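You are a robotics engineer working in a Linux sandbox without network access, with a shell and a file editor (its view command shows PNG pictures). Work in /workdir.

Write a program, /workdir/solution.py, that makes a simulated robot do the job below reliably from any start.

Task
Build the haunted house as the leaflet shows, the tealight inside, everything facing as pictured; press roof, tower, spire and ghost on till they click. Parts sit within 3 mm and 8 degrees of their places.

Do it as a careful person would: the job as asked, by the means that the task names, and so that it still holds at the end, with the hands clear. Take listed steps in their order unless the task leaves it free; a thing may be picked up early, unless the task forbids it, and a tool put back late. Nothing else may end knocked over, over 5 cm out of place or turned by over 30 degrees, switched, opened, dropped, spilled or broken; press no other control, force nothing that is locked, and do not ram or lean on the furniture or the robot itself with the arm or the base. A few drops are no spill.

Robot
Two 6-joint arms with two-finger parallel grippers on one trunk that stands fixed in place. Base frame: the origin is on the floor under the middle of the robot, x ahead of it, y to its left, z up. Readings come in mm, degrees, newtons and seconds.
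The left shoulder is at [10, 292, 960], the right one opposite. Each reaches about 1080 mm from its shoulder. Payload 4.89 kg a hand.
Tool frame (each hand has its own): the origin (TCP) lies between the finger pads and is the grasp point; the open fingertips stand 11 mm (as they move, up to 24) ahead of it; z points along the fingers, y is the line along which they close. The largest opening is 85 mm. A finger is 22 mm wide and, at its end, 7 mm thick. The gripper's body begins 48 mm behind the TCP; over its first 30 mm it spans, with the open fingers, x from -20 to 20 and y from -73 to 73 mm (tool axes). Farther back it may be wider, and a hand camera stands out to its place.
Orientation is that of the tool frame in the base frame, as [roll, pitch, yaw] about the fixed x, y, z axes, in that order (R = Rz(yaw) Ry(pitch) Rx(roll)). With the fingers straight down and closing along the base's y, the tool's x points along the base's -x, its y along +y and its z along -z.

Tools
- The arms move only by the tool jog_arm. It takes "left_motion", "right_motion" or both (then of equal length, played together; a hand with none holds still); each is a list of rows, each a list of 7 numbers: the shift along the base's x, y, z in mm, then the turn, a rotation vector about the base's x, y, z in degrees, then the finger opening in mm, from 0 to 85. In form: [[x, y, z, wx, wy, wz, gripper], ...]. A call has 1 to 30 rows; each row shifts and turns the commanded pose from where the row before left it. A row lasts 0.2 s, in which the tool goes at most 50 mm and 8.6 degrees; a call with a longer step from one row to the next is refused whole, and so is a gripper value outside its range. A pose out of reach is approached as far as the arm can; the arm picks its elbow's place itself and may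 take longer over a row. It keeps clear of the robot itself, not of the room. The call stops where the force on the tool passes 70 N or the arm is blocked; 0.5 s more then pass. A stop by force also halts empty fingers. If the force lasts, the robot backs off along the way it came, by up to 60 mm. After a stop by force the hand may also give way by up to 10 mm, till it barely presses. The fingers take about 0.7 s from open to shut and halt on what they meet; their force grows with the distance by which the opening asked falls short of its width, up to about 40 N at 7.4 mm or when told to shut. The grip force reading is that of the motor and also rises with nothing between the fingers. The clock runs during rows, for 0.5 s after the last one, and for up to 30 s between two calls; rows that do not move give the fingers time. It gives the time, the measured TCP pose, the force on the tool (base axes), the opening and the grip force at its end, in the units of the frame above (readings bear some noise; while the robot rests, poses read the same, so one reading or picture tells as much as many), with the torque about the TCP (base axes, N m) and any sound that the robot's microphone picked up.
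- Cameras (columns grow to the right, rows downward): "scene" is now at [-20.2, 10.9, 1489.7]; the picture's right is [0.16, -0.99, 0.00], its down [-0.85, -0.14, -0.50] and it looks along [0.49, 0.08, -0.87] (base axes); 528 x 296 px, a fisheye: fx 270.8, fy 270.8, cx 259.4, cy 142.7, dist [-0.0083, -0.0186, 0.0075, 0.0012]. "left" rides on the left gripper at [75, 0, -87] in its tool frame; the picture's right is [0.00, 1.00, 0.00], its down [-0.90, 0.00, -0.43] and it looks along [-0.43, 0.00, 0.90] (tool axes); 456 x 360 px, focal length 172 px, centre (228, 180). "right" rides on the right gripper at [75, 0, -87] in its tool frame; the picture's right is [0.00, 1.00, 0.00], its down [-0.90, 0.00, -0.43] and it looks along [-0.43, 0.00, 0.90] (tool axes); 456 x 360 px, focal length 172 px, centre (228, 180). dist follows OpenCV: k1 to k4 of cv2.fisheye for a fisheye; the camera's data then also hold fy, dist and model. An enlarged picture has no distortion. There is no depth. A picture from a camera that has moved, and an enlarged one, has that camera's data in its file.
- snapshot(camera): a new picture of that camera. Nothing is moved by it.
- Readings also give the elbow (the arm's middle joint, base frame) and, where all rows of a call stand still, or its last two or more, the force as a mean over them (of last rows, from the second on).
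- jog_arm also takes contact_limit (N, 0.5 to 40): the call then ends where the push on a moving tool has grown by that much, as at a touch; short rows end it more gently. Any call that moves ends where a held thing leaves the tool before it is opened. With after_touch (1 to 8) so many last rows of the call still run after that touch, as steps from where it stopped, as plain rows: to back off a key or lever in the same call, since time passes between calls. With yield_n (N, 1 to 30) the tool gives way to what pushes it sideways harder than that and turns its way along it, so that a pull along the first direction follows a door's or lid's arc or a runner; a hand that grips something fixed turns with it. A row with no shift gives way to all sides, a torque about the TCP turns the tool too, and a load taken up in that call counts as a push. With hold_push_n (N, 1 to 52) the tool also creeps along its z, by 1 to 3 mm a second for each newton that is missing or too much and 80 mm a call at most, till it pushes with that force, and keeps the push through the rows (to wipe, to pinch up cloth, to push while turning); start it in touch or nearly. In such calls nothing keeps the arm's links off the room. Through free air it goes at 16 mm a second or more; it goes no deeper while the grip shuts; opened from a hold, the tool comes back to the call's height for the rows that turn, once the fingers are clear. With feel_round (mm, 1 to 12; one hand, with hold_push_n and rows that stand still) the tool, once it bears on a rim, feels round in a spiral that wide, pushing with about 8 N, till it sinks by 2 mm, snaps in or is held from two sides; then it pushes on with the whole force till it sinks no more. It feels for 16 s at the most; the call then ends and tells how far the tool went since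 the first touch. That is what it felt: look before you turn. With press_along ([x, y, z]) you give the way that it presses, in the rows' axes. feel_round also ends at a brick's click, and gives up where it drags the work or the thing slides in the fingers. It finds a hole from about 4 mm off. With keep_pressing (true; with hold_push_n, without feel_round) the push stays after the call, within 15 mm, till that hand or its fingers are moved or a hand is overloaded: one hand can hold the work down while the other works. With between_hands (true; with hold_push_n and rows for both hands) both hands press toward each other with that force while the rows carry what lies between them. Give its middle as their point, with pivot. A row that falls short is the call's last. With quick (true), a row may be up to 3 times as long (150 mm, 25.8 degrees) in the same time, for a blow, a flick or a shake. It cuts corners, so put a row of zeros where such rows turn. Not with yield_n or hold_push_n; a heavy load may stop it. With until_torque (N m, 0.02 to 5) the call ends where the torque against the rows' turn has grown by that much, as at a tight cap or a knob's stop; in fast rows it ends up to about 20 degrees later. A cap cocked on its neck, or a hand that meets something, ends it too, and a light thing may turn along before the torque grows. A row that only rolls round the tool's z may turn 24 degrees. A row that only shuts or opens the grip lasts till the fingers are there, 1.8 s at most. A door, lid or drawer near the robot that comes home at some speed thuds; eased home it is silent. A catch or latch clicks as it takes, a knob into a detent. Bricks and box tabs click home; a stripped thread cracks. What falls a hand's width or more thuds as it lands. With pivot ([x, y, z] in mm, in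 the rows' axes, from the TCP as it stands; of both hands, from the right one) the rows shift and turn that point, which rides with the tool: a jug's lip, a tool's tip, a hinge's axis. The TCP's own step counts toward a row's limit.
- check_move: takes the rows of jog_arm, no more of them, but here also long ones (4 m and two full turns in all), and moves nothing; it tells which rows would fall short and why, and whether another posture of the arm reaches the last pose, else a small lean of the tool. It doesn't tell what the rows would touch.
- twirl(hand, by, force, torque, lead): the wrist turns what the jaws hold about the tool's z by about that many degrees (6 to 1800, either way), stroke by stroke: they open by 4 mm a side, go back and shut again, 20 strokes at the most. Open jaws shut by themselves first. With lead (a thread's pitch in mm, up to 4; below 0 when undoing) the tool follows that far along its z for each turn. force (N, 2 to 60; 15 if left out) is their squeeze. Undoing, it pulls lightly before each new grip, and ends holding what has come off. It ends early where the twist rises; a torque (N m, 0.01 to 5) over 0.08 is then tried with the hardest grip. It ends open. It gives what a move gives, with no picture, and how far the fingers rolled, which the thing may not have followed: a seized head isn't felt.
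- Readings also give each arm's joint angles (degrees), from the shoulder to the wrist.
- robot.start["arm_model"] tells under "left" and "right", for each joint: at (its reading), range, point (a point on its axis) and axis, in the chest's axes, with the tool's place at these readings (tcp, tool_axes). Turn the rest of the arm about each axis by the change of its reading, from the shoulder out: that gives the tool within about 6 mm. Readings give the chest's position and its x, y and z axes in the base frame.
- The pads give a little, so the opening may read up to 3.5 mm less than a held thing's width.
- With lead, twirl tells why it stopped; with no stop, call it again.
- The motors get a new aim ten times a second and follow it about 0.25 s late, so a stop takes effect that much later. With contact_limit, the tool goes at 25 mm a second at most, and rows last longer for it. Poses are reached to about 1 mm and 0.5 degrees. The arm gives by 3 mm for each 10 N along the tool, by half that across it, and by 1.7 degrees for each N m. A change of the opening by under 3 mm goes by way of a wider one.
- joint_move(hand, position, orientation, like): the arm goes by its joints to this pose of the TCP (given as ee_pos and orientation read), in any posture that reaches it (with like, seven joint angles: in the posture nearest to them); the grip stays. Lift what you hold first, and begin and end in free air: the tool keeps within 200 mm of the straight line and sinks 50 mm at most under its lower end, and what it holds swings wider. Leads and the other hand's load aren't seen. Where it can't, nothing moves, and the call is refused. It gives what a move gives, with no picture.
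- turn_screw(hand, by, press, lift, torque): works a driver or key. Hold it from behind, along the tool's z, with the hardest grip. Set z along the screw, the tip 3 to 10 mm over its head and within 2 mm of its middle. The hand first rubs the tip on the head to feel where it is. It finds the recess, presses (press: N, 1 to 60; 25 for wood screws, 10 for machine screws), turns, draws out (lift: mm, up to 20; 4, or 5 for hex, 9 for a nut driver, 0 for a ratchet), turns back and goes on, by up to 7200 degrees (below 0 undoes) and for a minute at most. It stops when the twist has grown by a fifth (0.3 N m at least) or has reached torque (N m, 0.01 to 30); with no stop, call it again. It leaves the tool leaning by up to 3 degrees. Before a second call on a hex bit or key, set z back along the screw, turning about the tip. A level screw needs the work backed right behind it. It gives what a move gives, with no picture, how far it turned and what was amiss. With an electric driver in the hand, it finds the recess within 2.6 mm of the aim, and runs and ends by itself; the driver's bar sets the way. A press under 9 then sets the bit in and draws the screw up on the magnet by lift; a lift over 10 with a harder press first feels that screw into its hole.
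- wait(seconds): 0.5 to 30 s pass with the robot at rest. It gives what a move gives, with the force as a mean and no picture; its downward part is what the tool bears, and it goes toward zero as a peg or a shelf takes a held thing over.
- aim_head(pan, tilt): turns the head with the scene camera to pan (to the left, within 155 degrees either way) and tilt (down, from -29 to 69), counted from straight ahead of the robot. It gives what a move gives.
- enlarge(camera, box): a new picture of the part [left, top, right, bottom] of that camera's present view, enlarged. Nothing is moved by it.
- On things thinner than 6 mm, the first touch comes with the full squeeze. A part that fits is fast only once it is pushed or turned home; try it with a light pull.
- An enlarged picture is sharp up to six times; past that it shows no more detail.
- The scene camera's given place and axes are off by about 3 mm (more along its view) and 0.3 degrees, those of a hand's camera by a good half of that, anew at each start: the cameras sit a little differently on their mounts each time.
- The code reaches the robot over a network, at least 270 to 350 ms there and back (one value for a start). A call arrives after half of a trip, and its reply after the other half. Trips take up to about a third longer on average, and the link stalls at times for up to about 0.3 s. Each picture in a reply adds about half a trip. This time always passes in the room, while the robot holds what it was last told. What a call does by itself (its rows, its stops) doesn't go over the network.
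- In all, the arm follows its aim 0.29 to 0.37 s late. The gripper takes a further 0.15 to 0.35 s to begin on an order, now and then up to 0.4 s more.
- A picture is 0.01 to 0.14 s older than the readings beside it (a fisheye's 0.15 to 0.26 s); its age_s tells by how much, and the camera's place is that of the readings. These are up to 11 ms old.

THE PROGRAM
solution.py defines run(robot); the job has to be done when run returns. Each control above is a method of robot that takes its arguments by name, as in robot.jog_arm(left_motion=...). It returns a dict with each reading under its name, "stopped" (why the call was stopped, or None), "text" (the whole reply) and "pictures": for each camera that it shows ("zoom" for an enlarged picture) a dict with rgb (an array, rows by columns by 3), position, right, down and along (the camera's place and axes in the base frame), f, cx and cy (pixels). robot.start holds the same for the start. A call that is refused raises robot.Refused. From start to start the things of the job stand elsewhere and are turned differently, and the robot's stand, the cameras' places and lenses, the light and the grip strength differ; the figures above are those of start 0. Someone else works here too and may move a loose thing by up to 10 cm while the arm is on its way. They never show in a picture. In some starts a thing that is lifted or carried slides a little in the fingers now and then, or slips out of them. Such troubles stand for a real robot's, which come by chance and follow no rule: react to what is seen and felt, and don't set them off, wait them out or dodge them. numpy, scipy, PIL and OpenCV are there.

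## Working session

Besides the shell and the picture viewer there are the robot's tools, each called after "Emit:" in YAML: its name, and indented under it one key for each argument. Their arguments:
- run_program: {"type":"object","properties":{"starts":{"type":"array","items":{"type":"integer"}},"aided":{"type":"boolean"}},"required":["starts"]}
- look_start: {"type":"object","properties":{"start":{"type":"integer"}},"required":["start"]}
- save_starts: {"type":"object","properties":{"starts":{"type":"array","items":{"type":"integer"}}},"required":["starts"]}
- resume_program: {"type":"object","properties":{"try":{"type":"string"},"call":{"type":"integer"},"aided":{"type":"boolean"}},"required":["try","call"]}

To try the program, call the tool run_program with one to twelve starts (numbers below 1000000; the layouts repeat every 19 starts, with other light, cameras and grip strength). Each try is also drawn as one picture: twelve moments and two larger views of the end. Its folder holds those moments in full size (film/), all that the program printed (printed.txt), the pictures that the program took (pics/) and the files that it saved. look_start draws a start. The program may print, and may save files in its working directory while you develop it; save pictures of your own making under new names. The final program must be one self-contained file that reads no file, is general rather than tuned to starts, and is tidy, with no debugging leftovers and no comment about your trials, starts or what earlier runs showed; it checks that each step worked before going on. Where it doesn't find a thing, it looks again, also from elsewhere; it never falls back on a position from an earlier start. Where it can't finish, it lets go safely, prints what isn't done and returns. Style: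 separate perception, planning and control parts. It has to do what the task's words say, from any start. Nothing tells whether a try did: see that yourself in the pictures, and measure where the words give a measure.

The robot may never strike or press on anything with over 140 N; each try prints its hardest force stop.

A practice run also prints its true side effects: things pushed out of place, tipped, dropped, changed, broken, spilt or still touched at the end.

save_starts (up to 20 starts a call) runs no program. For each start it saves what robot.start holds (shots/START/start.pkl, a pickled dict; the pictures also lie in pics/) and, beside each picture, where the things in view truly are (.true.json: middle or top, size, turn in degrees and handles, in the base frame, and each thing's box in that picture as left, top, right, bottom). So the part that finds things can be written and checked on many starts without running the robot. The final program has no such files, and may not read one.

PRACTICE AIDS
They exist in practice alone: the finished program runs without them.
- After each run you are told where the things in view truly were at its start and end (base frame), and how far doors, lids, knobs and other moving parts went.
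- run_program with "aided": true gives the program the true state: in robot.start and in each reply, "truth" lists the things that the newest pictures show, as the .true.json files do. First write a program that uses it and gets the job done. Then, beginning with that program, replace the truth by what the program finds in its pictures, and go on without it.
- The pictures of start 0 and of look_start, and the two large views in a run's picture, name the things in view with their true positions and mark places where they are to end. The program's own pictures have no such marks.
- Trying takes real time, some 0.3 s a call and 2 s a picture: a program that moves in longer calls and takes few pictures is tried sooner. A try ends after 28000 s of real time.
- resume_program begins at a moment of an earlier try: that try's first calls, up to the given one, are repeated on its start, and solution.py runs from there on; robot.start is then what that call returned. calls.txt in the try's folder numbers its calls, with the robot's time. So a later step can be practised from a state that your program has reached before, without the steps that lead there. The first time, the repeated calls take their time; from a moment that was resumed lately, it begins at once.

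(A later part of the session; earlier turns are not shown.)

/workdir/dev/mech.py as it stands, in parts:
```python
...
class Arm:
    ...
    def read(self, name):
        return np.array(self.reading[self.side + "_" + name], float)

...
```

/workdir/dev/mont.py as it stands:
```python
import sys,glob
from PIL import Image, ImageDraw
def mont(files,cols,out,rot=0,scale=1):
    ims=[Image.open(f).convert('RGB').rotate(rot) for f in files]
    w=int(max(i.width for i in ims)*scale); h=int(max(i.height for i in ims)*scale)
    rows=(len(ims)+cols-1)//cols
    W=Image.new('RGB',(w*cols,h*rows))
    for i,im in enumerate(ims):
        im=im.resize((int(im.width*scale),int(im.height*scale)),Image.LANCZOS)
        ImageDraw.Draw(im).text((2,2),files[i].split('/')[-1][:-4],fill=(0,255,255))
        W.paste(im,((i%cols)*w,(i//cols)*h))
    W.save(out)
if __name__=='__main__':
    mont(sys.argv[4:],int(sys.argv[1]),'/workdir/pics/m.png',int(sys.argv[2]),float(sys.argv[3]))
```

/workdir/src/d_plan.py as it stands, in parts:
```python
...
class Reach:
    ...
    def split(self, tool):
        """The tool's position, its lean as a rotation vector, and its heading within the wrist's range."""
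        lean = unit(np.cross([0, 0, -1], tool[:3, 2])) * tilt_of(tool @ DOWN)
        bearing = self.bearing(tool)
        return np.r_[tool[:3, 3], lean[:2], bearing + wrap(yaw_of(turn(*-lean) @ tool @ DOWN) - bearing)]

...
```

```bash
cd /workdir && cat > dev/lg.py <<'E'
import sys,re
# lg.py RUN [from_t] [to_t]
L=open(f'/workdir/runs/{sys.argv[1]}/log.txt').read().split('\n')
a=float(sys.argv[2]) if len(sys.argv)>2 else 0; b=float(sys.argv[3]) if len(sys.argv)>3 else 1e9
t=0
for l in L:
    m=re.search(r'(?:jog|SETBACK|review|===== [a-z ]+) (\d+\.\d+)',l)
    if m: t=float(m.group(1))
    if a<=t<=b:
        l=l.replace('array','').replace("'contact_limit'",'cl').replace(' the commanded pose is now the measured one','').replace('(right hand)','')
        l=re.sub(r'\s+',' ',l); l=re.sub(r'(\d)\.([,\]])',r'\1\2',l); l=re.sub(r'-?\b0\.0\b','0',l); l=l.replace(', ',' ').replace("'",'').replace(' tilt 0]',']')
        print(l[:210])
E
python3 dev/lg.py 016_start1 0 1400 | grep -v "^ aligned\|plan seat" | head -230
```

```text
 standing base 0.82 [685.3 -234.4 740.0 yaw -101.8] 5.5s
 standing window wall 0.6 [685.8 -85.3 743.0 yaw -89.5] 7.1s
 standing roof 0.89 [598.4 -484.3 740.0 yaw 34.7] 1.1s
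 standing spire 0.76 [538.8 -286.7 740.0 yaw 0] 0.3s
 standing tower 0.68 [802.8 -372.4 740.0 yaw 6.2] 0.2s
 standing tealight 0.94 [586.7 -363.4 740.0 yaw 0] 0.3s
 standing ghost 0.7 [811.6 -161.6 740.0 yaw 29.5] 0.5s
 rest base [686.0 -235.1 740.0 yaw -102.4] share 0.94 moved [0.66 -0.76 0] -0.6 ov001 [([650.0 -259.0 780.0] -104.0 0)]
 fit calibrate [688.2 -236.8 739.0 yaw -102.5] share 0.6 change [1.16 2.49 -0.98 0 0 -0.09] ov002
!!! SETBACK 80.3 the views of the base disagree
 standing base 0.82 [647.4 -256.6 740.0 yaw -103.4] 4.4s
 standing window wall 0.6 [685.4 -85.9 743.0 yaw -89.1] 6.8s
 standing roof 0.89 [597.6 -484.0 740.0 yaw 33.1] 1.2s
 standing spire 0.76 [538.9 -286.4 740.0 yaw 0] 0.4s
 standing tower 0.68 [803.6 -371.7 740.0 yaw 8.8] 0.3s
 standing tealight 0.95 [586.3 -362.9 740.0 yaw 0] 0.3s
 standing ghost 0.68 [811.5 -161.8 740.0 yaw 1.6] 0.4s
 rest base [647.8 -257.6 740.0 yaw -103.5] share 0.95 moved [0.4 -0.99 0] -0.08 ov003 [([650.0 -259.0 780.0] -104.0 0)]
 fit calibrate [650.1 -259.2 739.7 yaw -103.6] share 0.92 change [1.03 2.64 -0.32 0 0 -0.08] ov004
calibrated [-0.96 1.91 1.6 0.01 -0.21 -0.02] mat [716.0 -248.0] 739.68 leaflet [957.0 -247.9 740.0 yaw -2.0] clutter 2
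===== tealight 164.7 calls None
 rest tealight [589.9 -365.5 739.7 yaw 0] share 0.92 moved [3.62 -2.55 0] 0 ov005 [([589.0 -366.0 757.0] 7.0 0)]
 jog 183.9 {cl: 5} [592.0 -364.6 771.5 yaw 44.7 tilt 0.2] [-0.4 -0.4 0.5] 54.2 []
 rest tealight [590.2 -365.3 739.7 yaw 0] share 0.77 moved [0.21 0.21 0] 0 ov006 [([589.0 -366.0 757.0] 7.0 0)]
 fit pick [590.3 -365.4 739.7 yaw 0] share 0.71 change [0.16 -0.14 0 0 0 0] ov007
 route 0.2s [[588.0 -366.0 874.0] [666.0 -239.0 874.0] [666.0 -239.0 800.0]]
 held tealight share 0.76 slid [0.15 -0.02 0.08 0.01 -0.04 0] ov008 [669.3 -239.1 786.92] [([668.0 -238.0 788.0] -52.0 0)]
 rest base [650.9 -259.4 739.7 yaw -103.7] share 0.92 moved [0.72 -0.21 0] -0.09 ov009 [([650.0 -259.0 780.0] -104.0 0)]
 jog 216.8 {cl: 5} [666.0 -237.3 779.0 yaw -13.2 tilt 0.3] [-0.9 0.1 1.4] 37.5 TOUCH []
 release clicked False [([666.0 -237.0 767.0] -52.0 0)]
 fit check_seat [665.3 -238.6 750.3 yaw -58.7 tilt 0.1] share 0.86 change [-0.35 -0.89 0.61 -0.04 0.12 0] ov010
===== window wall 224.3 calls None
 rest window wall [823.7 -88.2 742.7 yaw -90.0] share 0.83 moved [3.41 -4.42 0] -0.86 ov011 [([823.0 -88.0 778.0] -90.0 0)]
 jog 239.2 {cl: 5} [823.6 -87.5 819.9 yaw 89.8 tilt 0.5] [-0.7 0.9 1.2] 21.6 []
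 rest window wall [823.5 -87.7 742.7 yaw -89.9] share 0.99 moved [-0.21 0.48 0] 0.1 ov012 [([823.0 -88.0 778.0] -90.0 0)]
 fit pick [823.5 -88.1 742.7 yaw -90.1] share 0.94 change [0.37 -0.01 0 0 0 -0.29] ov013
 route 0.1s [[823.0 -88.0 903.0] [658.0 -270.0 912.0] [658.0 -270.0 912.0]]
 held window wall share 0.93 slid [0.07 0.12 0.08 -0.02 -0.2 0.02] ov014 [659.35 -270.98 873.72] [([659.0 -270.0 874.0] 166.0 0)]
 rest base [650.1 -259.1 739.7 yaw -103.7] share 0.94 moved [-0.77 0.35 0] 0.04 ov015 [([650.0 -259.0 780.0] -104.0 0)]
 jog 279.8 {cl: 5} [657.7 -269.6 825.1 yaw -13.4 tilt 0.2] [0 0 -0.8] 4.8 []
 jog 281.3 {cl: 5} [657.7 -269.6 823.8 yaw -13.4 tilt 0.2] [-0.3 -0.3 1.7] 4.8 TOUCH []
 release clicked False [([658.0 -270.0 785.0] 167.0 0)]
 fit check_seat [657.8 -270.3 749.7 yaw 166.6] share 1.0 change [-0.18 0.07 0.01 -0.02 0.01 0.25] ov016
===== window wall 289.0 calls None
 rest window wall [778.3 -88.4 742.7 yaw -90.4] share 0.81 moved [2.95 -3.86 0] -1.35 ov017 [([778.0 -88.0 778.0] -90.0 0)]
 jog 303.9 {cl: 5} [779.5 -88.4 820.4 yaw 89.1 tilt 0.4] [0.5 0 -0.1] 22.0 []
 rest window wall [778.6 -88.1 742.7 yaw -89.9] share 1.0 moved [0.27 0.25 0] 0.57 ov018 [([778.0 -88.0 778.0] -90.0 0)]
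 fit pick [778.4 -87.9 742.7 yaw -89.7] share 0.93 change [-0.18 -0.12 0 0 0 0.12] ov019
 route 0.1s [[779.0 -88.0 902.0] [698.0 -246.0 913.0] [698.0 -246.0 913.0]]
 held window wall share 0.95 slid [2.82 -0.01 -0.12 -0.04 -1.47 0] ov020 [698.76 -248.33 875.76] [([699.0 -247.0 869.0] -105.0 0)]
 rest base [649.8 -258.6 739.7 yaw -103.6] share 0.95 moved [-0.3 0.48 0] 0.05 ov021 [([650.0 -258.0 780.0] -103.0 0)]
 jog 338.4 {cl: 5} [698.6 -243.1 831.4 yaw 75.8 tilt 0.8] [0.4 0.8 1.7] 4.9 TOUCH []
 jog 340.4 {cl: 8} [698.8 -243.1 831.4 yaw 75.9 tilt 0.9] [-0.3 0.4 1.4] 4.9 TOUCH []
 held window wall share 0.72 slid [0.08 -0.08 0.05 0.03 0.02 -0.04] ov022 [697.69 -246.17 871.5] [([698.0 -244.0 865.0] -104.0 1)]
 rest base [650.6 -257.2 739.7 yaw -104.5] share 0.9 moved [0.81 1.38 0] -0.94 ov023 [([651.0 -257.0 780.0] -104.0 0)]
 jog 362.3 {cl: 5} [700.0 -240.8 831.1 yaw 74.5 tilt 0.7] [-0.7 -0.2 0.6] 4.9 TOUCH []
 jog 364.6 {cl: 8} [700.0 -240.9 831.1 yaw 74.5 tilt 0.8] [-0.2 0.2 1.6] 4.9 TOUCH []
 held window wall share 0.75 slid [0 -0.01 0.01 0.04 -0.02 0] ov024 [698.52 -244.23 873.82] [([699.0 -243.0 867.0] -106.0 1)]
 rest base [651.0 -254.5 739.7 yaw -105.9] share 0.9 moved [0.39 2.7 0] -1.36 ov025 [([651.0 -255.0 780.0] -106.0 0)]
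 jog 389.4 {cl: 5} [698.9 -240.9 831.1 yaw 73.1 tilt 0.8] [0.7 -0.2 1.4] 4.9 TOUCH []
 jog 391.8 {cl: 8} [698.5 -240.6 831.2 yaw 73.0 tilt 0.9] [0 0.1 1.2] 4.9 TOUCH []
 held window wall share 0.8 slid [-0.02 -0.01 0 0 -0.04 0] ov026 [697.31 -244.37 872.82] [([698.0 -243.0 866.0] -107.0 1)]
 rest base [649.5 -253.5 739.7 yaw -107.2] share 0.91 moved [-1.53 0.99 0] -1.3 ov027 [([649.0 -253.0 780.0] -107.0 0)]
 jog 417.0 {cl: 5} [697.3 -240.0 831.1 yaw 72.1 tilt 1.0] [0.8 -0.2 1.8] 4.9 TOUCH []
 jog 419.1 {cl: 8} [698.5 -239.5 831.5 yaw 72.1 tilt 1.1] [0.6 -0.2 1.7] 4.9 TOUCH []
 held window wall share 0.84 slid [-0.04 0.01 -0.05 0.01 -0.11 0.01] ov028 [696.79 -243.6 872.08] [([697.0 -242.0 865.0] -108.0 1)]
 rest base [649.0 -251.8 739.7 yaw -108.2] share 0.93 moved [-0.45 1.74 0] -0.97 ov029 [([649.0 -252.0 780.0] -108.0 0)]
 jog 442.9 {cl: 5} [698.2 -239.2 831.1 yaw 71.0 tilt 1.0] [0.6 0.1 0.8] 4.9 TOUCH []
 jog 445.0 {cl: 8} [699.3 -238.9 831.4 yaw 71.0 tilt 1.2] [0.4 0.1 1.7] 4.9 TOUCH []
!!! SETBACK 450.0 the window wall does not go into its seat
 held window wall share 0.58 slid [-0.02 -0.04 -0.03 -0.01 0.02 -0.02] ov030 [697.39 -242.54 870.51] [([698.0 -241.0 861.0] -109.0 1)]
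 plan mat window wall 0.1s (tool ([ 698 -240 910 -2 0 71]) 5 22 to ([577 -35 814 -1 0 71]) tilt 0)
 route 0.1s [[698.0 -240.0 914.0] [577.0 -35.0 914.0] [577.0 -35.0 834.0]]
!!! SETBACK 453.7 stopped in row 15 : the held thing left the tool;
 jog 457.7 {} [577.9 -35.3 914.4 yaw 71.0 tilt 1.4] [0.6 0.7 0] 0 TOUCH [stopped in row 15 : the held thing left the tool;]
 release clicked False [([655.0 -261.0 785.0] 161.0 0)]
== review 465.6 [window wall]
 standing base 0.73 [648.9 -250.7 739.7 yaw -108.8] 5.1s
 standing window wall 0.36 [543.1 -233.4 739.7 yaw 69.6] 0.8s
 lying window wall 0.39 [554.2 -200.6 763.8 yaw -124.7 tilt 85.9] [541.68 -233.16 766.33] 6.4s [ov031 ov032 ov033] [([543.0 -229.0 768.0] 12.0 90)]
 rest window wall [539.9 -235.9 739.7 yaw 69.8] share 0.39 moved [-3.22 -2.47 0] 0.22 ov034 [([543.0 -229.0 768.0] 12.0 90)]
 fit examine [540.6 -236.1 739.7 yaw 67.9] share 0.43 change [0.07 -0.75 0 0 0 -1.85] ov035
 fit examine [556.3 -197.3 768.1 yaw 56.4 tilt 90.1] share 0.75 change [-4.51 0.7 -3.52 1.11 4.17 0.97] ov036
 examined window wall [533.4 -216.84 754.68] [556.3 -197.3 768.1 yaw 56.4 tilt 90.1]
===== window wall 508.0 calls None
 plan mat window wall 10.5s (tool ([ 536 -247 806 28 -11 68]) 5 22 to ([571 -0 793 -60 -8 98]) tilt 0)
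 rest window wall [556.5 -196.5 768.1 yaw 56.5 tilt 90.1] share 0.93 moved [0.26 0.72 0] 0.06 ov037 [([543.0 -229.0 768.0] 12.0 90)]
 plan mat window wall 11.2s (tool ([ 536 -246 806 28 -11 68]) 5 22 to ([571 -0 793 -59 -8 98]) tilt 0)
 jog 556.4 {cl: 5} [536.4 -246.6 808.6 yaw 67.7 tilt 29.9] [-1.6 -0.4 -0.2] 21.5 []
 rest window wall [556.9 -195.8 768.1 yaw 56.6 tilt 90.1] share 0.93 moved [0.43 0.68 0] 0.07 ov038 [([543.0 -229.0 768.0] 12.0 90)]
 fit pick [556.9 -196.6 768.1 yaw 56.5 tilt 90.1] share 0.98 change [0 0.34 0.69 0.08 0 0] ov039
 route 0.1s [[537.0 -246.0 852.0] [571.0 1.0 852.0] [571.0 1.0 813.0]]
 held window wall share 0.9 slid [-0.33 -0.04 0.22 0 0.77 -0.05] ov040 [575.11 -39.88 796.18] [([575.0 -39.0 797.0] -82.0 1)]
 jog 581.6 {cl: 3} [570.4 -0.2 792.5 yaw 97.4 tilt 59.7] [0.3 -0.7 1.1] 4.9 TOUCH []
 release clicked False [([576.0 -38.0 775.0] -82.0 1)]
===== window wall 589.3 calls None
 rest window wall [576.5 -37.7 739.7 yaw -81.9] share 0.92 moved [0.46 0.34 0] 0.11 ov041 [([576.0 -38.0 775.0] -82.0 0)]
 jog 601.9 {cl: 5} [575.8 -38.7 816.5 yaw 97.8 tilt 0.4] [-0.1 -0.2 -0.6] 22.2 []
 rest window wall [576.3 -37.9 739.7 yaw -81.9] share 1.0 moved [-0.18 -0.2 0] 0.07 ov042 [([576.0 -38.0 775.0] -82.0 0)]
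 fit pick [576.8 -38.0 739.7 yaw -81.4] share 0.94 change [0.22 0.48 0 0 0 0.5] ov043
 route 0.1s [[577.0 -36.0 899.0] [697.0 -241.0 911.0] [697.0 -241.0 911.0]]
 held window wall share 0.82 slid [-0.11 0 0.03 -0.02 0 0] ov044 [697.22 -240.3 873.0] [([697.0 -241.0 873.0] -109.0 0)]
 rest base [648.9 -249.5 739.7 yaw -109.3] share 0.92 moved [-0.08 2.28 0] -1.08 ov045 [([649.0 -250.0 780.0] -109.0 0)]
 jog 642.3 {cl: 5} [696.7 -242.7 825.2 yaw 70.3 tilt 0.2] [0 0.5 0.2] 4.9 []
 jog 643.8 {cl: 5} [697.1 -242.7 824.3 yaw 70.3 tilt 0.2] [0.2 -0.3 1.3] 4.9 TOUCH []
 release clicked False [([697.0 -243.0 785.0] -110.0 0)]
 fit check_seat [697.5 -241.3 750.1 yaw -109.9 tilt 0.9] share 0.97 change [0.25 0.17 0.43 -0.05 0.92 -0.67] ov046
===== window wall 651.5 calls None
 rest window wall [733.4 -88.3 742.7 yaw -90.6] share 0.78 moved [3.1 -3.08 0] -1.52 ov047 [([733.0 -88.0 778.0] -90.0 0)]
 jog 663.7 {cl: 5} [732.5 -90.2 818.6 yaw 89.3 tilt 0.2] [-0.2 -0.6 0.2] 22.2 []
 rest window wall [733.2 -88.2 742.7 yaw -90.2] share 0.97 moved [-0.29 0.14 0] 0.42 ov048 [([733.0 -88.0 778.0] -90.0 0)]
 fit pick [733.5 -88.1 742.7 yaw -90.4] share 0.87 change [-0.02 0.31 0 0 0 -0.16] ov049
 route 0.3s [[735.0 -86.0 904.0] [676.0 -199.0 912.0] [676.0 -199.0 912.0]]
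 held window wall share 0.94 slid [0.1 0.01 0.05 -0.01 -0.05 0.01] ov050 [675.41 -201.81 872.11] [([675.0 -201.0 872.0] 161.0 0)]
 rest base [648.4 -250.9 739.7 yaw -109.6] share 0.91 moved [-0.54 -1.36 0] -0.36 ov051 [([648.0 -250.0 780.0] -110.0 0)]
 jog 699.1 {cl: 5} [676.6 -199.3 824.7 yaw -20.2 tilt 0.2] [-0.6 -1.0 -0.4] 5.0 []
 jog 700.6 {cl: 5} [676.6 -199.3 824.6 yaw -20.2 tilt 0.2] [0.2 0.2 0.3] 5.0 TOUCH []
 release clicked False [([677.0 -199.0 785.0] 160.0 0)]
 fit check_seat [676.9 -200.2 749.5 yaw 160.0 tilt 0.1] share 1.0 change [0.18 -0.29 -0.16 0.09 -0.07 -0.42] ov052
===== door wall 708.3 calls None
 rest door wall [688.5 -87.8 742.7 yaw -90.0] share 0.97 moved [3.18 -1.91 0] -0.87 ov053 [([688.0 -88.0 778.0] -90.0 0)]
 jog 723.5 {cl: 5} [687.8 -90.9 820.4 yaw 90.0 tilt 0.3] [0.5 0.1 0.8] 22.3 []
 rest door wall [688.5 -87.9 742.7 yaw -90.0] share 0.96 moved [-0.01 -0.07 0] 0 ov054 [([688.0 -88.0 778.0] -90.0 0)]
 fit pick [688.3 -88.0 742.7 yaw -90.2] share 0.99 change [0.1 -0.18 0 0 0 -0.19] ov055
 route 0.1s [[689.0 -86.0 902.0] [634.0 -221.0 913.0] [634.0 -221.0 913.0]]
 held door wall share 0.95 slid [-0.09 -0.04 0.02 0 0.01 -0.03] ov056 [634.78 -221.52 874.97] [([634.0 -222.0 875.0] -109.0 0)]
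 rest base [647.9 -249.9 739.7 yaw -110.0] share 0.87 moved [-0.5 0.94 0] -0.42 ov057 [([648.0 -250.0 780.0] -110.0 0)]
 jog 758.7 {cl: 5} [634.4 -219.9 825.3 yaw 70.1 tilt 0.1] [-0.2 1.8 -0.2] 4.6 []
 jog 760.0 {cl: 5} [634.1 -220.0 824.4 yaw 70.1 tilt 0.1] [0.1 -0.1 0.7] 4.6 TOUCH []
 release clicked False [([634.0 -220.0 785.0] -110.0 0)]
 fit check_seat [634.6 -219.2 749.9 yaw -110.0 tilt 0.2] share 1.0 change [-0.34 -0.06 0.22 0.02 0.16 0.02] ov058
===== roof 768.0 calls None
 rest roof [599.2 -486.2 739.7 yaw 34.4] share 0.93 moved [1.59 -2.26 0] 1.29 ov059 [([599.0 -486.0 768.0] 34.0 0)]
 jog 786.5 {cl: 5} [594.5 -479.7 800.7 yaw -55.2 tilt 19.8] [-0.8 -0.9 0.6] 60.8 []
 rest roof [599.8 -486.5 739.7 yaw 34.6] share 0.88 moved [0.52 -0.3 0] 0.2 ov060 [([599.0 -486.0 768.0] 34.0 0)]
 fit pick [598.9 -487.1 739.7 yaw 34.4] share 0.93 change [-1.06 0.02 0 0 0 -0.14] ov061
 route 1.2s [[597.0 -483.0 863.0] [660.0 -228.0 896.0] [660.0 -228.0 896.0]]
!!! SETBACK 795.8 stopped in row 6 : the held thing left the tool;
 jog 799.4 {} [595.4 -481.0 863.7 yaw -55.6 tilt 20.2] [0.7 -0.5 1.0] 0.1 TOUCH [stopped in row 6 : the held thing left the tool;]
 release clicked False [([597.0 -476.0 768.0] 24.0 0)]
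== review 807.1 [roof]
 standing base 0.65 [647.4 -250.3 739.7 yaw -109.7] 11.8s
 standing roof 0.88 [598.5 -476.6 739.7 yaw 24.6] 0.3s
 lying roof 0.92 [596.7 -477.9 735.4 yaw 24.3 tilt 3.6] [595.85 -479.45 763.3] 5.7s [ov062 ov063 ov064] [([597.0 -476.0 768.0] 24.0 0)]
 rest roof [596.8 -476.6 739.7 yaw 24.5] share 0.98 moved [-1.69 0.02 0] -0.11 ov065 [([597.0 -476.0 768.0] 24.0 0)]
 fit examine [597.1 -476.6 739.7 yaw 24.5] share 0.85 change [0.31 -0.15 0 0 0 0.09] ov066
 fit examine [597.1 -476.7 739.0 yaw 24.5 tilt 0.2] share 0.86 change [1.01 1.09 3.57 -1.86 2.96 0.14] ov067
 examined roof [593.81 -476.37 754.68] [597.1 -476.6 739.7 yaw 24.5]
===== roof 855.2 calls None
 rest roof [596.7 -477.1 739.7 yaw 24.4] share 0.92 moved [-0.43 -0.48 0] -0.16 ov068 [([597.0 -476.0 768.0] 24.0 0)]
 jog 874.4 {cl: 5} [594.1 -472.0 799.8 yaw -65.5 tilt 19.8] [0.4 0.6 0.6] 61.3 []
 rest roof [597.1 -477.6 739.7 yaw 24.5] share 0.88 moved [0.38 -0.52 0] 0.12 ov069 [([597.0 -476.0 768.0] 24.0 0)]
 fit pick [596.7 -477.8 739.7 yaw 24.6] share 0.94 change [-0.46 0 0 0 0 0.06] ov070
 route 0.2s [[595.0 -473.0 883.0] [661.0 -228.0 897.0] [661.0 -228.0 897.0]]
 held roof share 0.83 slid [-0.03 -0.03 -0.03 -0.02 0.1 0.06] ov071 [664.52 -230.75 867.97] [([664.0 -230.0 869.0] 70.0 0)]
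 rest base [647.8 -249.9 739.7 yaw -109.9] share 0.91 moved [-0.06 0.01 0] 0.15 ov072 [([648.0 -249.0 780.0] -110.0 0)]
 jog 904.7 {cl: 5} [661.0 -228.5 871.8 yaw -20.0 tilt 19.7] [0.6 -0.4 -1.0] 44.1 TOUCH [heard: snap]
 release clicked True [([665.0 -230.0 842.0] 70.0 0)]
 fit check_seat [664.7 -230.4 813.7 yaw 69.9 tilt 0.1] share 0.86 change [0.05 0.76 -0.01 0.12 -0.07 -0.23] ov073
===== tower 912.2 calls None
 rest tower [807.3 -375.0 739.7 yaw 6.0] share 0.9 moved [3.66 -3.28 0] -2.74 ov074 [([807.0 -374.0 762.0] 96.0 0)]
 jog 924.6 {cl: 5} [807.1 -374.4 777.6 yaw 6.1 tilt 0.1] [-0.5 0.1 -0.9] 50.8 []
 rest tower [807.3 -374.7 739.7 yaw 6.1] share 0.92 moved [0.04 0.28 0] 0.07 ov075 [([807.0 -374.0 762.0] 96.0 0)]
 fit pick [807.7 -375.2 739.7 yaw 6.1] share 0.88 change [0.27 -0.52 0 0 0 -0.05] ov076
 route 0.3s [[807.0 -375.0 880.0] [665.0 -230.0 924.0] [665.0 -230.0 924.0]]
!!! SETBACK 936.2 stopped in row 8 : the held thing left the tool;
 jog 939.3 {} [806.5 -374.2 881.3 yaw 6.1 tilt 0.3] [-1.0 0.6 0.1] 0 TOUCH [stopped in row 8 : the held thing left the tool;]
 release clicked True [([806.0 -373.0 762.0] 96.0 0)]
== review 947.0 [tower]
 standing base 0.77 [646.6 -249.2 739.7 yaw -109.1] 12.4s
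 standing tower 0.67 [806.5 -374.1 739.7 yaw 4.7] 0.4s
 lying tower 0.6 [805.2 -373.9 739.5 yaw 7.0 tilt 2.0] [805.93 -373.53 761.49] 5.4s [ov077 ov078 ov079] [([806.0 -373.0 762.0] 96.0 0)]
 rest tower [806.2 -373.5 739.7 yaw 6.0] share 0.97 moved [-0.38 0.61 0] 1.39 ov080 [([806.0 -373.0 762.0] 96.0 0)]
 fit examine [806.1 -373.3 739.7 yaw 6.7] share 0.86 change [0.01 0.22 0 0 0 0.69] ov081
 fit examine [806.2 -373.3 740.1 yaw 6.7 tilt 0.3] share 0.89 change [1.01 0.39 0.69 0.45 -2.15 -0.36] ov082
 examined tower [809.58 -374.1 754.68] [806.1 -373.3 739.7 yaw 6.7]
===== tower 995.3 calls None
 rest tower [806.7 -373.2 739.7 yaw 6.1] share 0.94 moved [0.59 0.03 0] -0.66 ov083 [([806.0 -373.0 762.0] 96.0 0)]
 jog 1015.7 {cl: 5} [807.1 -374.8 778.5 yaw 6.3 tilt 0.1] [0 0.6 0.1] 51.3 []
 rest tower [806.9 -373.6 739.7 yaw 6.2] share 0.92 moved [0.17 -0.33 0] 0.17 ov084 [([806.0 -373.0 762.0] 96.0 0)]
 fit pick [806.9 -375.0 739.7 yaw 6.5] share 0.88 change [-0.18 -1.38 0 0 0 0.26] ov085
 route 0.3s [[807.0 -372.0 880.0] [666.0 -230.0 925.0] [666.0 -230.0 925.0]]
 held tower share 0.85 slid [0.35 0 0.05 0.01 -0.07 0.01] ov086 [664.66 -232.15 914.01] [([664.0 -231.0 915.0] 70.0 0)]
 rest base [647.0 -249.1 739.7 yaw -109.9] share 0.88 moved [-0.85 0.78 0] 0.04 ov087 [([647.0 -249.0 780.0] -110.0 0)]
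 jog 1046.7 {cl: 5} [665.7 -228.1 906.7 yaw -20.2 tilt 0.4] [0.2 0.3 0.9] 34.2 TOUCH []
 held tower share 0.93 slid [0.6 0.04 -0.97 -0.06 -0.22 0.1] ov088 [664.18 -229.71 910.48] [([664.0 -229.0 910.0] 70.0 0)]
 rest base [647.0 -249.3 739.7 yaw -109.9] share 0.89 moved [-0.03 -0.14 0] -0.01 ov089 [([647.0 -249.0 780.0] -110.0 0)]
 jog 1063.7 {cl: 5} [665.9 -230.4 898.3 yaw -20.4 tilt 0.2] [0.5 0.5 1.0] 34.2 TOUCH [heard: snap]
 release clicked True [([665.0 -230.0 885.0] 70.0 0)]
 fit check_seat [664.9 -230.6 863.4 yaw -20.2 tilt 0.2] share 0.99 change [0.58 -0.36 0.76 -0.05 -0.17 -0.32] ov090
===== spire 1071.4 calls None
 rest spire [542.2 -288.3 739.7 yaw 0] share 0.68 moved [3.32 -1.9 0] 0 ov091 [([542.0 -288.0 770.0] -62.0 0)]
 jog 1085.9 {cl: 5} [541.8 -289.3 765.6 yaw 0 tilt 0.2] [0.3 0 0.1] 64.7 []
 rest spire [542.5 -288.3 739.7 yaw 0] share 0.78 moved [0.35 0.08 0] 0 ov092 [([542.0 -288.0 770.0] -62.0 0)]
 fit pick [542.5 -288.9 739.7 yaw 0] share 0.75 change [-0.04 -0.65 0 0 0 0] ov093
 route 0.2s [[543.0 -288.0 929.0] [665.0 -228.0 950.0] [665.0 -228.0 950.0]]
 held spire share 0.7 slid [0.07 0 0.05 -0.06 0.05 0] ov094 [665.53 -227.4 961.04] [([664.0 -227.0 959.0] -82.0 0)]
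 rest base [647.5 -249.2 739.7 yaw -109.9] share 0.89 moved [0.53 0.05 0] -0.04 ov095 [([647.0 -249.0 780.0] -110.0 0)]
 jog 1115.8 {cl: 5} [665.2 -229.5 927.6 yaw -20.3 tilt 0.2] [0.7 -0.3 -4.4] 47.2 TOUCH [heard: snap]
 release clicked True [([664.0 -229.0 935.0] -83.0 0)]
 fit check_seat [666.0 -228.5 901.2 yaw -19.9 tilt 0.2] share 0.76 change [0.37 1.83 0.52 0.05 0.24 0] ov096
===== ghost 1123.1 calls None
 rest ghost [816.0 -164.3 739.7 yaw 26.6] share 0.5 moved [4.5 -2.58 0] 25.07 ov097 [([815.0 -163.0 761.0] -174.0 0)]
!!! SETBACK 1126.9 the ghost is not where it was
== review 1126.9 [ghost]
 standing base 0.76 [647.7 -246.4 739.7 yaw -109.3] 9.8s
 standing ghost 0.86 [814.6 -163.7 739.7 yaw 12.4] 0.2s
 lying ghost 0.6 [812.7 -162.2 741.0 yaw 69.2 tilt 5.0] [814.2 -163.13 761.46] 4.6s [ov098 ov099 ov100] [([815.0 -163.0 761.0] -174.0 0)]
 rest ghost [814.9 -164.4 739.7 yaw 31.6] share 0.73 moved [0.31 -0.74 0] 19.16 ov101 [([815.0 -163.0 761.0] -174.0 0)]
 fit examine [815.0 -164.1 739.7 yaw 32.1] share 0.74 change [0.26 0.23 0 0 0 0.55] ov102
 fit examine [814.1 -163.0 740.2 yaw 73.2 tilt 2.9] share 0.61 change [-0.3 -1.64 -0.65 -2.45 -0.37 4.0] ov103
 examined ghost [814.39 -162.04 754.68] [815.0 -164.1 739.7 yaw 32.1]
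===== ghost 1175.6 calls None
 rest ghost [815.4 -165.1 739.7 yaw 28.7] share 0.54 moved [0.34 -0.96 0] -3.41 ov104 [([815.0 -163.0 761.0] -174.0 0)]
 face [0 0 2.16 17.08 6.63 0 0]
 jog 1198.5 {cl: 5} [814.7 -165.0 777.8 yaw -17.1 tilt 0.2] [-0.6 0.2 -0.5] 42.5 []
 rest ghost [815.4 -164.2 739.7 yaw -176.4] share 0.59 moved [0.03 0.89 0] 0.63 ov105 [([815.0 -163.0 761.0] -174.0 0)]
 fit pick [815.7 -165.4 739.7 yaw -176.1] share 0.71 change [-0.22 1.22 0 0 0 0.29] ov106
 route 0.3s [[815.0 -164.0 1017.0] [599.0 -289.0 1017.0] [599.0 -289.0 808.0]]
 held ghost share 0.78 slid [0.29 0 -0.47 0.01 1.93 -0.04] ov107 [599.83 -288.9 798.68] [([599.0 -289.0 799.0] -107.0 0)]
 rest base [647.5 -248.1 739.7 yaw -109.0] share 0.97 moved [0.05 1.15 0] 0.87 ov108 [([648.0 -247.0 780.0] -110.0 0)]
 jog 1230.5 {cl: 5} [602.8 -288.6 791.3 yaw 49.7 tilt 1.9] [0.3 -0.4 1.6] 25.2 TOUCH []
 held ghost share 0.78 slid [0.03 -0.02 0.01 0 0 -0.01] ov109 [602.1 -287.9 795.51] [([601.0 -288.0 796.0] -107.0 2)]
 rest base [648.9 -246.7 739.7 yaw -109.1] share 0.97 moved [1.36 1.41 0] -0.04 ov110 [([648.0 -247.0 780.0] -110.0 0)]
 jog 1240.0 {cl: 5} [602.6 -286.3 783.5 yaw 50.1 tilt 1.4] [0.3 0.5 1.4] 25.2 TOUCH [heard: snap]
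 release clicked True [([602.0 -286.0 771.0] -106.0 0)]
 fit check_seat [602.9 -286.0 750.0 yaw -108.0 tilt 0.4] share 0.77 change [0.19 -0.58 0.34 -0.03 -0.35 1.05] ov111
CHECK ok
```

```bash
cd /workdir && python3 dev/lg.py 016_start2 0 3000 | grep -v "^ aligned" > /tmp/l2; grep -n "=====\|SETBACK" /tmp/l2; awk '/===== ghost/{f=1} f' /tmp/l2 | head -120
```

```text
11:===== tealight 77.1 calls None
24:===== window wall 152.9 calls None
38:===== window wall 208.2 calls None
52:===== window wall 263.1 calls None
66:===== door wall 315.4 calls None
80:===== roof 367.8 calls None
93:===== tower 420.6 calls None
106:===== spire 468.0 calls None
119:===== ghost 517.1 calls None
135:===== ghost 619.9 calls None
151:!!! SETBACK 698.2 stopped in row 4 : it sank and bears again or is held from two sides;
173:===== ghost 808.3 calls None
185:!!! SETBACK 865.2 the base is not where it was
194:===== ghost 908.0 calls None
196:!!! SETBACK 925.3 the ghost is not where it was
236:===== ghost 1135.7 calls None
239:!!! SETBACK 1169.8 the ghost is not where it was
260:===== ghost 1268.7 calls None
266:!!! SETBACK 1284.4 the ghost cannot be gripped where it lies
306:===== ghost 1488.6 calls None
337:!!! SETBACK 1620.3 the ghost has slid too far in the fingers
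371:===== ghost 1833.9 calls None
373:!!! SETBACK 1845.7 the ghost is not where it was
401:===== ghost 2028.9 calls None
403:!!! SETBACK 2041.2 the ghost is not where it was
462:===== ghost 2406.3 calls None
463:!!! SETBACK 2406.3 no ghost is in sight
===== ghost 517.1 calls None
 rest ghost [911.9 -575.9 739.8 yaw -1.7] share 0.65 moved [-1.96 -1.08 0] -7.87 ov051 [([912.0 -576.0 761.0] 109.0 0)]
 face [0 0 0 0 0 0 0]
 rest ghost [911.9 -576.6 739.8 yaw 5.7] share 0.79 moved [0.03 -0.78 0] 7.33 ov052 [([912.0 -576.0 761.0] 109.0 0)]
 face [0 0 6.13 4.9 0 0 0]
 rest ghost [911.4 -575.8 739.8 yaw 7.3] share 0.78 moved [-0.53 0.84 0] 1.61 ov053 [([912.0 -576.0 761.0] 109.0 0)]
 face [0 3.67 15.77 3.67 0 0 0]
 plan seat ghost 9.2s None
 plan mat ghost 18.4s (tool ([ 909 -568 772 -28 -10 -70]) 25 42 to ([ 659 -439 772 -5 -30 -10]) tilt 0)
 jog 588.0 {cl: 5} [910.8 -569.4 774.0 yaw -69.9 tilt 30.0] [-0.3 -0.1 0.7] 42.2 []
 rest ghost [912.0 -577.1 739.8 yaw 110.8] share 0.71 moved [0.57 -1.34 0] 0.72 ov054 [([912.0 -576.0 761.0] 109.0 0)]
 fit pick [911.7 -577.3 739.8 yaw 110.7] share 0.65 change [-0.03 0.29 0 0 0 -0.13] ov055
 route 1.3s [[907.0 -569.0 778.0] [660.0 -438.0 791.0] [660.0 -438.0 791.0]]
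 held ghost share 0.61 slid [0.11 -0.02 0.01 -0.02 0.01 0.01] ov056 [669.93 -440.22 780.47] [([669.0 -440.0 781.0] 167.0 1)]
 jog 612.6 {cl: 3} [660.0 -437.9 772.1 yaw -10.4 tilt 29.9] [1.2 -0.1 1.0] 26.0 TOUCH []
 release clicked True [([666.0 -439.0 761.0] 168.0 1)]
===== ghost 619.9 calls None
 rest ghost [666.9 -439.3 739.8 yaw 166.5] share 0.75 moved [-0.07 0.71 0] -3.61 ov057 [([666.0 -439.0 761.0] 167.0 0)]
 face [1.06 1.6 0 0 0 0 0]
 rest ghost [666.5 -439.4 739.8 yaw 167.4] share 0.83 moved [-0.41 -0.13 0] 0.85 ov058 [([666.0 -439.0 761.0] 167.0 0)]
 face [18.33 5.6 0 0 0 0 3.22]
 plan seat ghost 11.8s (tool ([ 667 -439 774 -0 0 -33]) 25 42 to ([ 818 -319 784 0 0 156]) tilt 0)
 jog 649.5 {cl: 5} [668.9 -440.2 777.0 yaw -33.0 tilt 0.3] [-0.1 0.6 -0.3] 42.3 []
 rest ghost [666.3 -439.1 739.8 yaw 168.5] share 0.7 moved [-0.19 0.31 0] 1.09 ov059 [([666.0 -439.0 761.0] 167.0 0)]
 fit pick [667.6 -439.2 739.8 yaw 168.6] share 0.77 change [-1.28 -0.21 0 0 0 0.16] ov060
 route 0.5s [[663.0 -438.0 879.0] [820.0 -319.0 879.0] [820.0 -319.0 809.0]]
 held ghost share 0.8 slid [0.12 0.1 -0.01 0.01 0.09 -0.01] ov061 [821.92 -320.09 796.92] [([822.0 -321.0 797.0] -5.0 1)]
 rest base [765.7 -285.4 739.8 yaw -3.2] share 1.0 moved [-2.58 0.51 0] 0.77 ov062 [([768.0 -286.0 780.0] -4.0 0)]
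 jog 690.6 {cl: 5} [817.3 -319.1 790.1 yaw 155.4] [0.8 0 -0.2] 25.7 TOUCH []
 held ghost share 0.75 slid [0.09 -0.02 0 0 0.07 -0.01] ov063 [815.59 -318.37 795.77] [([816.0 -320.0 796.0] -4.0 1)]
 rest base [764.6 -284.3 739.8 yaw -4.1] share 0.86 moved [-1.06 1.14 0] -0.93 ov064 [([767.0 -286.0 780.0] -4.0 0)]
 jog 698.2 {cl: 5} [815.5 -318.5 791.8 yaw 154.9] [-0.4 0.7 1.2] 25.7 TOUCH []
!!! SETBACK 698.2 stopped in row 4 : it sank and bears again or is held from two sides;
 jog 701.8 {hold_push_n: 10 feel_round: 4 press_along: [0 0 -1]} [816.0 -318.5 783.8 yaw 154.9 tilt 0.4] [-0.2 0.9 1.8] 25.7 TOUCH [the right tool went since the first touch: [0.4 0.2 -7.7] heard: snap stopped 
 held ghost share 0.86 slid [0.01 -0.03 -0.07 -0.01 0.08 -0.01] ov065 [815.04 -318.04 770.09] [([815.0 -319.0 771.0] -4.0 0)]
 plan mat ghost 0.1s (tool ([ 816 -318 784 -0 0 155]) 25 42 to ([ 911 -439 774 -0 -0 -25]) tilt 0)
 route 0.5s [[816.0 -318.0 844.0] [911.0 -439.0 844.0] [911.0 -439.0 794.0]]
 held ghost share 0.52 slid [0.03 0.06 0.01 0.02 -0.01 0] ov066 [912.78 -438.21 779.65] [([913.0 -438.0 778.0] 179.0 3)]
 jog 728.7 {cl: 3} [913.3 -440.9 781.9 yaw -25.1 tilt 0.1] [-1.1 0.5 2.9] 25.5 TOUCH []
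 release clicked True [([913.0 -440.0 771.0] 179.0 0)]
== review 736.0 []
 standing base 0.45 [969.5 -465.5 739.8 yaw -175.6] 5.0s
 standing ghost 0.5 [990.6 19.0 739.8 yaw 27.9] 0.5s
 lying ghost 0.58 [991.8 10.9 748.9 yaw -169.4 tilt 83.1] [988.03 30.97 751.4] 4.9s [ov067 ov068 ov069] [([913.0 -440.0 771.0] 179.0 0)]
 rest ghost [992.8 18.8 739.8 yaw 12.3] share 0.35 moved [2.21 -0.2 0] -15.64 ov070 [([913.0 -440.0 771.0] 179.0 0)]
 fit examine [993.3 18.9 739.8 yaw 12.9] share 0.26 change [0.47 -0.07 0 0 0 0.66] ov071
 fit examine [994.3 11.2 747.7 yaw -164.9 tilt 81.2] share 0.51 change [-2.41 -1.27 -0.29 -2.1 4.68 -0.88] ov072
 examined ghost [986.86 24.77 754.78] False
 standing ghost 0.61 [907.2 -443.6 739.8 yaw 18.6] 0.3s
 lying ghost 0.29 [912.2 -436.8 750.0 yaw -1.7 tilt 6.2] [912.8 -438.88 770.46] 5.1s [ov073 ov074 ov075] [([913.0 -440.0 771.0] 179.0 0)]
 rest ghost [913.0 -441.9 739.8 yaw 10.0] share 0.5 moved [5.75 1.73 0] -8.67 ov076 [([913.0 -440.0 771.0] 179.0 0)]
 fit examine [913.7 -441.8 739.8 yaw 9.9] share 0.67 change [0.75 -0.05 0 0 0 -0.04] ov077
 fit examine [912.5 -437.8 750.0 yaw -1.6 tilt 5.0] share 0.63 change [0.37 -1.06 0.14 -1.15 -0.32 0.12] ov078
 examined ghost [921.27 -439.51 754.78] [912.5 -437.8 750.0 yaw -1.6]
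===== ghost 808.3 calls None
 rest ghost [913.5 -440.5 750.0 yaw 20.9] share 0.64 moved [0.94 -2.67 0] 22.55 ov079 [([913.0 -440.0 771.0] 179.0 0)]
 face [0 0 0 3.28 3.62 0 0]
 rest ghost [913.2 -440.4 750.0 yaw 25.0] share 0.87 moved [-0.28 0.14 0] 4.09 ov080 [([913.0 -440.0 771.0] 179.0 0)]
 face [0 0 5.09 26.51 6.53 0.23 0]
 plan seat ghost 3.6s (tool ([ 913 -440 789 -0 0 -1]) 25 42 to ([ 915 -440 789 -0 0 4]) tilt 0)
 jog 848.0 {cl: 5} [911.5 -441.6 794.2 yaw -0.5 tilt 0.3] [-0.3 0.7 0.2] 43.0 []
 rest ghost [913.5 -440.5 750.0 yaw 177.0] share 0.74 moved [0.37 -0.1 0] -2.33 ov081 [([913.0 -440.0 771.0] 179.0 0)]
 fit pick [913.6 -440.2 750.0 yaw 177.3] share 0.94 change [-0.02 -0.29 0 0 0 0.38] ov082
 route 0.2s [[915.0 -439.0 853.0] [915.0 -440.0 853.0] [915.0 -440.0 813.0]]
 held ghost share 0.77 slid [5.84 -0.06 -6.07 0 -1.23 -0.02] ov083 [908.59 -440.51 802.21] [([914.0 -439.0 795.0] -174.0 11)]
 rest base [970.8 -463.0 739.8 yaw -175.2] share 0.53 moved [1.26 2.49 0] 0.4 ov084 [([971.0 -463.0 794.0] -172.0 11)]
!!! SETBACK 865.2 the base is not where it was
 held ghost share 0.79 slid [-0.01 -0.05 -0.02 0.01 0.02 -0.01] ov085 [908.54 -440.55 802.08] [([914.0 -439.0 795.0] -174.0 11)]
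 plan mat ghost 0.1s (tool ([ 914 -440 815 0 -0 6]) 25 42 to ([ 778 -439 774 0 1 6]) tilt 0)
 route 0.3s [[915.0 -440.0 854.0] [778.0 -439.0 854.0] [778.0 -439.0 794.0]]
 held ghost share 0.84 slid [-3.74 0.03 5.82 0.03 -3.56 -0.01] ov086 [773.88 -439.65 777.22] [([776.0 -439.0 774.0] -174.0 2)]
 jog 887.1 {cl: 3} [777.1 -440.4 784.4 yaw 6.2 tilt 4.7] [-0.3 0.6 2.8] 25.4 TOUCH []
 release clicked True [([776.0 -440.0 771.0] -174.0 0)]
== review 894.4 []
 standing base 0.75 [831.4 -463.2 739.8 yaw -172.0] 11.6s
===== ghost 908.0 calls None
 rest ghost [763.6 -441.9 739.8 yaw -162.4] share 0.46 moved [-8.37 -1.94 0] 13.0 ov087 [([776.0 -440.0 771.0] -174.0 0)]
!!! SETBACK 925.3 the ghost is not where it was
== review 925.3 [ghost]
 standing base 0.74 [832.2 -462.3 739.8 yaw -171.7] 12.0s
 standing ghost 0.64 [771.1 -443.7 739.8 yaw 15.5] 0.3s
 lying ghost -0.01 [794.0 -444.0 699.6 yaw 49.8 tilt 7.3] [796.64 -443.82 720.03] 5.7s [ov088 ov089 ov090] [([776.0 -440.0 771.0] -174.0 0)]
 rest ghost [771.3 -440.9 739.8 yaw 30.0] share 0.81 moved [0.16 2.83 0] 14.44 ov091 [([776.0 -440.0 771.0] -174.0 0)]
 fit examine [773.1 -441.5 739.8 yaw 29.7] share 0.34 change [1.25 -1.43 0 0 0 -0.25] ov092
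 fit examine [794.0 -444.0 699.6 yaw 49.8 tilt 7.3] share 0 change [0 0 0 0 0 0] ov093
 examined ghost [772.65 -444.75 754.78] False
 standing ghost 0.49 [991.3 18.6 739.8 yaw 63.6] 0.6s
 lying ghost 0.59 [991.4 11.2 749.6 yaw -169.4 tilt 83.3] [987.59 31.27 752.02] 5.9s [ov094 ov095 ov096] [([776.0 -440.0 771.0] -174.0 0)]
 rest ghost [992.3 18.6 739.8 yaw 51.3] share 0.41 moved [0.98 -0.01 0] -12.33 ov097 [([776.0 -440.0 771.0] -174.0 0)]
 fit examine [992.3 18.7 739.8 yaw 49.3] share 0.34 change [0.05 0.02 0 0 0 -1.97] ov098
 fit examine [994.0 11.3 748.0 yaw -165.4 tilt 81.4] share 0.51 change [-2.49 -1.67 -0.58 -2.03 4.14 -0.79] ov099
 examined ghost [987.46 25.52 754.78] False
 standing ghost 0.39 [991.1 19.8 739.8 yaw 6.2] 0.5s
 lying ghost 0.49 [997.0 43.7 738.6 yaw -14.9 tilt 67.1] [991.18 25.71 746.59] 4.8s [ov100 ov101 ov102] [([776.0 -440.0 771.0] -174.0 0)]
 rest ghost [992.6 21.4 739.8 yaw 11.5] share 0.42 moved [1.47 1.6 0] 5.28 ov103 [([776.0 -440.0 771.0] -174.0 0)]
 fit examine [992.5 21.3 739.8 yaw 11.9] share 0.31 change [-0.07 -0.05 0 0 0 0.42] ov104
 fit examine [996.6 42.7 738.4 yaw -13.9 tilt 67.9] share 0.5 change [-0.17 -0.57 0.99 0.84 0.6 1.21] ov105
 examined ghost [895.62 42.76 754.78] False
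 standing base 0.72 [831.6 -463.0 739.8 yaw -171.9] 9.6s
 standing ghost 0.65 [991.9 18.4 739.8 yaw 23.3] 0.5s
 lying ghost 0.46 [990.8 14.9 750.0 yaw -170.7 tilt 84.7] [987.84 35.19 751.84] 4.5s [ov106 ov107 ov108] [([776.0 -440.0 771.0] -174.0 0)]
 rest ghost [991.0 18.4 739.8 yaw 15.9] share 0.49 moved [-0.86 -0.01 0] -7.42 ov109 [([776.0 -440.0 771.0] -174.0 0)]
 fit examine [990.7 18.5 739.8 yaw 13.4] share 0.32 change [-0.31 0.19 0 0 0 -2.45] ov110
 fit examine [990.9 16.8 748.9 yaw -175.4 tilt 90.1] share 0.34 change [-0.64 -1.15 1.74 4.6 -4.6 -0.45] ov111
 examined ghost [990.84 28.25 754.78] False
 standing ghost 0.46 [991.2 19.1 739.8 yaw 10.9] 0.3s
 lying ghost 0.42 [1015.3 25.8 704.6 yaw -177.0 tilt 91.5] [1014.19 46.32 704.08] 3.5s [ov112 ov113 ov114] [([776.0 -440.0 771.0] -174.0 0)]
 rest ghost [992.2 22.2 739.8 yaw 12.8] share 0.41 moved [1.03 3.05 0] 1.96 ov115 [([776.0 -440.0 771.0] -174.0 0)]
 fit examine [992.3 22.0 739.8 yaw 13.2] share 0.34 change [0.04 -0.19 0 0 0 0.39] ov116
 fit examine [1015.5 25.5 703.7 yaw -177.7 tilt 91.2] share 0.36 change [-0.24 -0.88 -0.22 -0.38 -0.71 -2.23] ov117
 examined ghost [904.57 26.52 754.78] False
 standing ghost 0.69 [774.7 -444.2 739.8 yaw -10.9] 0.2s
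 lying ghost 0.3 [776.9 -436.0 753.0 yaw 10.8 tilt 8.6] [774.81 -438.23 773.35] 5.0s [ov118 ov119 ov120] [([776.0 -440.0 771.0] -174.0 0)]
 rest ghost [776.7 -445.4 739.8 yaw -8.0] share 0.6 moved [1.96 -1.22 0] 2.89 ov121 [([776.0 -440.0 771.0] -174.0 0)]
 fit examine [776.8 -443.5 739.8 yaw -7.8] share 0.43 change [-0.13 1.97 0 0 0 0.2] ov122
 fit examine [777.4 -437.9 750.3 yaw 8.5 tilt 5.3] share 0.59 change [-0.18 -2.23 -2.56 -1.11 3.44 -2.6] ov123
 examined ghost [771.73 -441.55 754.78] [777.4 -437.9 750.3 yaw 8.5 tilt 5.3]
===== ghost 1135.7 calls None
 plan seat ghost 22.7s (tool ([ 770 -442 787 4 1 9]) 25 42 to ([ 782 -440 787 0 -3 -172]) tilt 0)
 rest ghost [775.0 -439.5 750.3 yaw 6.4 tilt 5.3] share 0.28 moved [-2.54 -1.6 0] -2.05 ov124 [([776.0 -440.0 771.0] -174.0 0)]
```

```bash
cd /workdir && python3 dev/mont.py 3 180 1 runs/016_start1/ov019* runs/016_start1/ov020* runs/016_start1/ov022* runs/016_start1/ov097* runs/016_start1/ov104* runs/016_start1/ov107*
```

```text
(no output)
```

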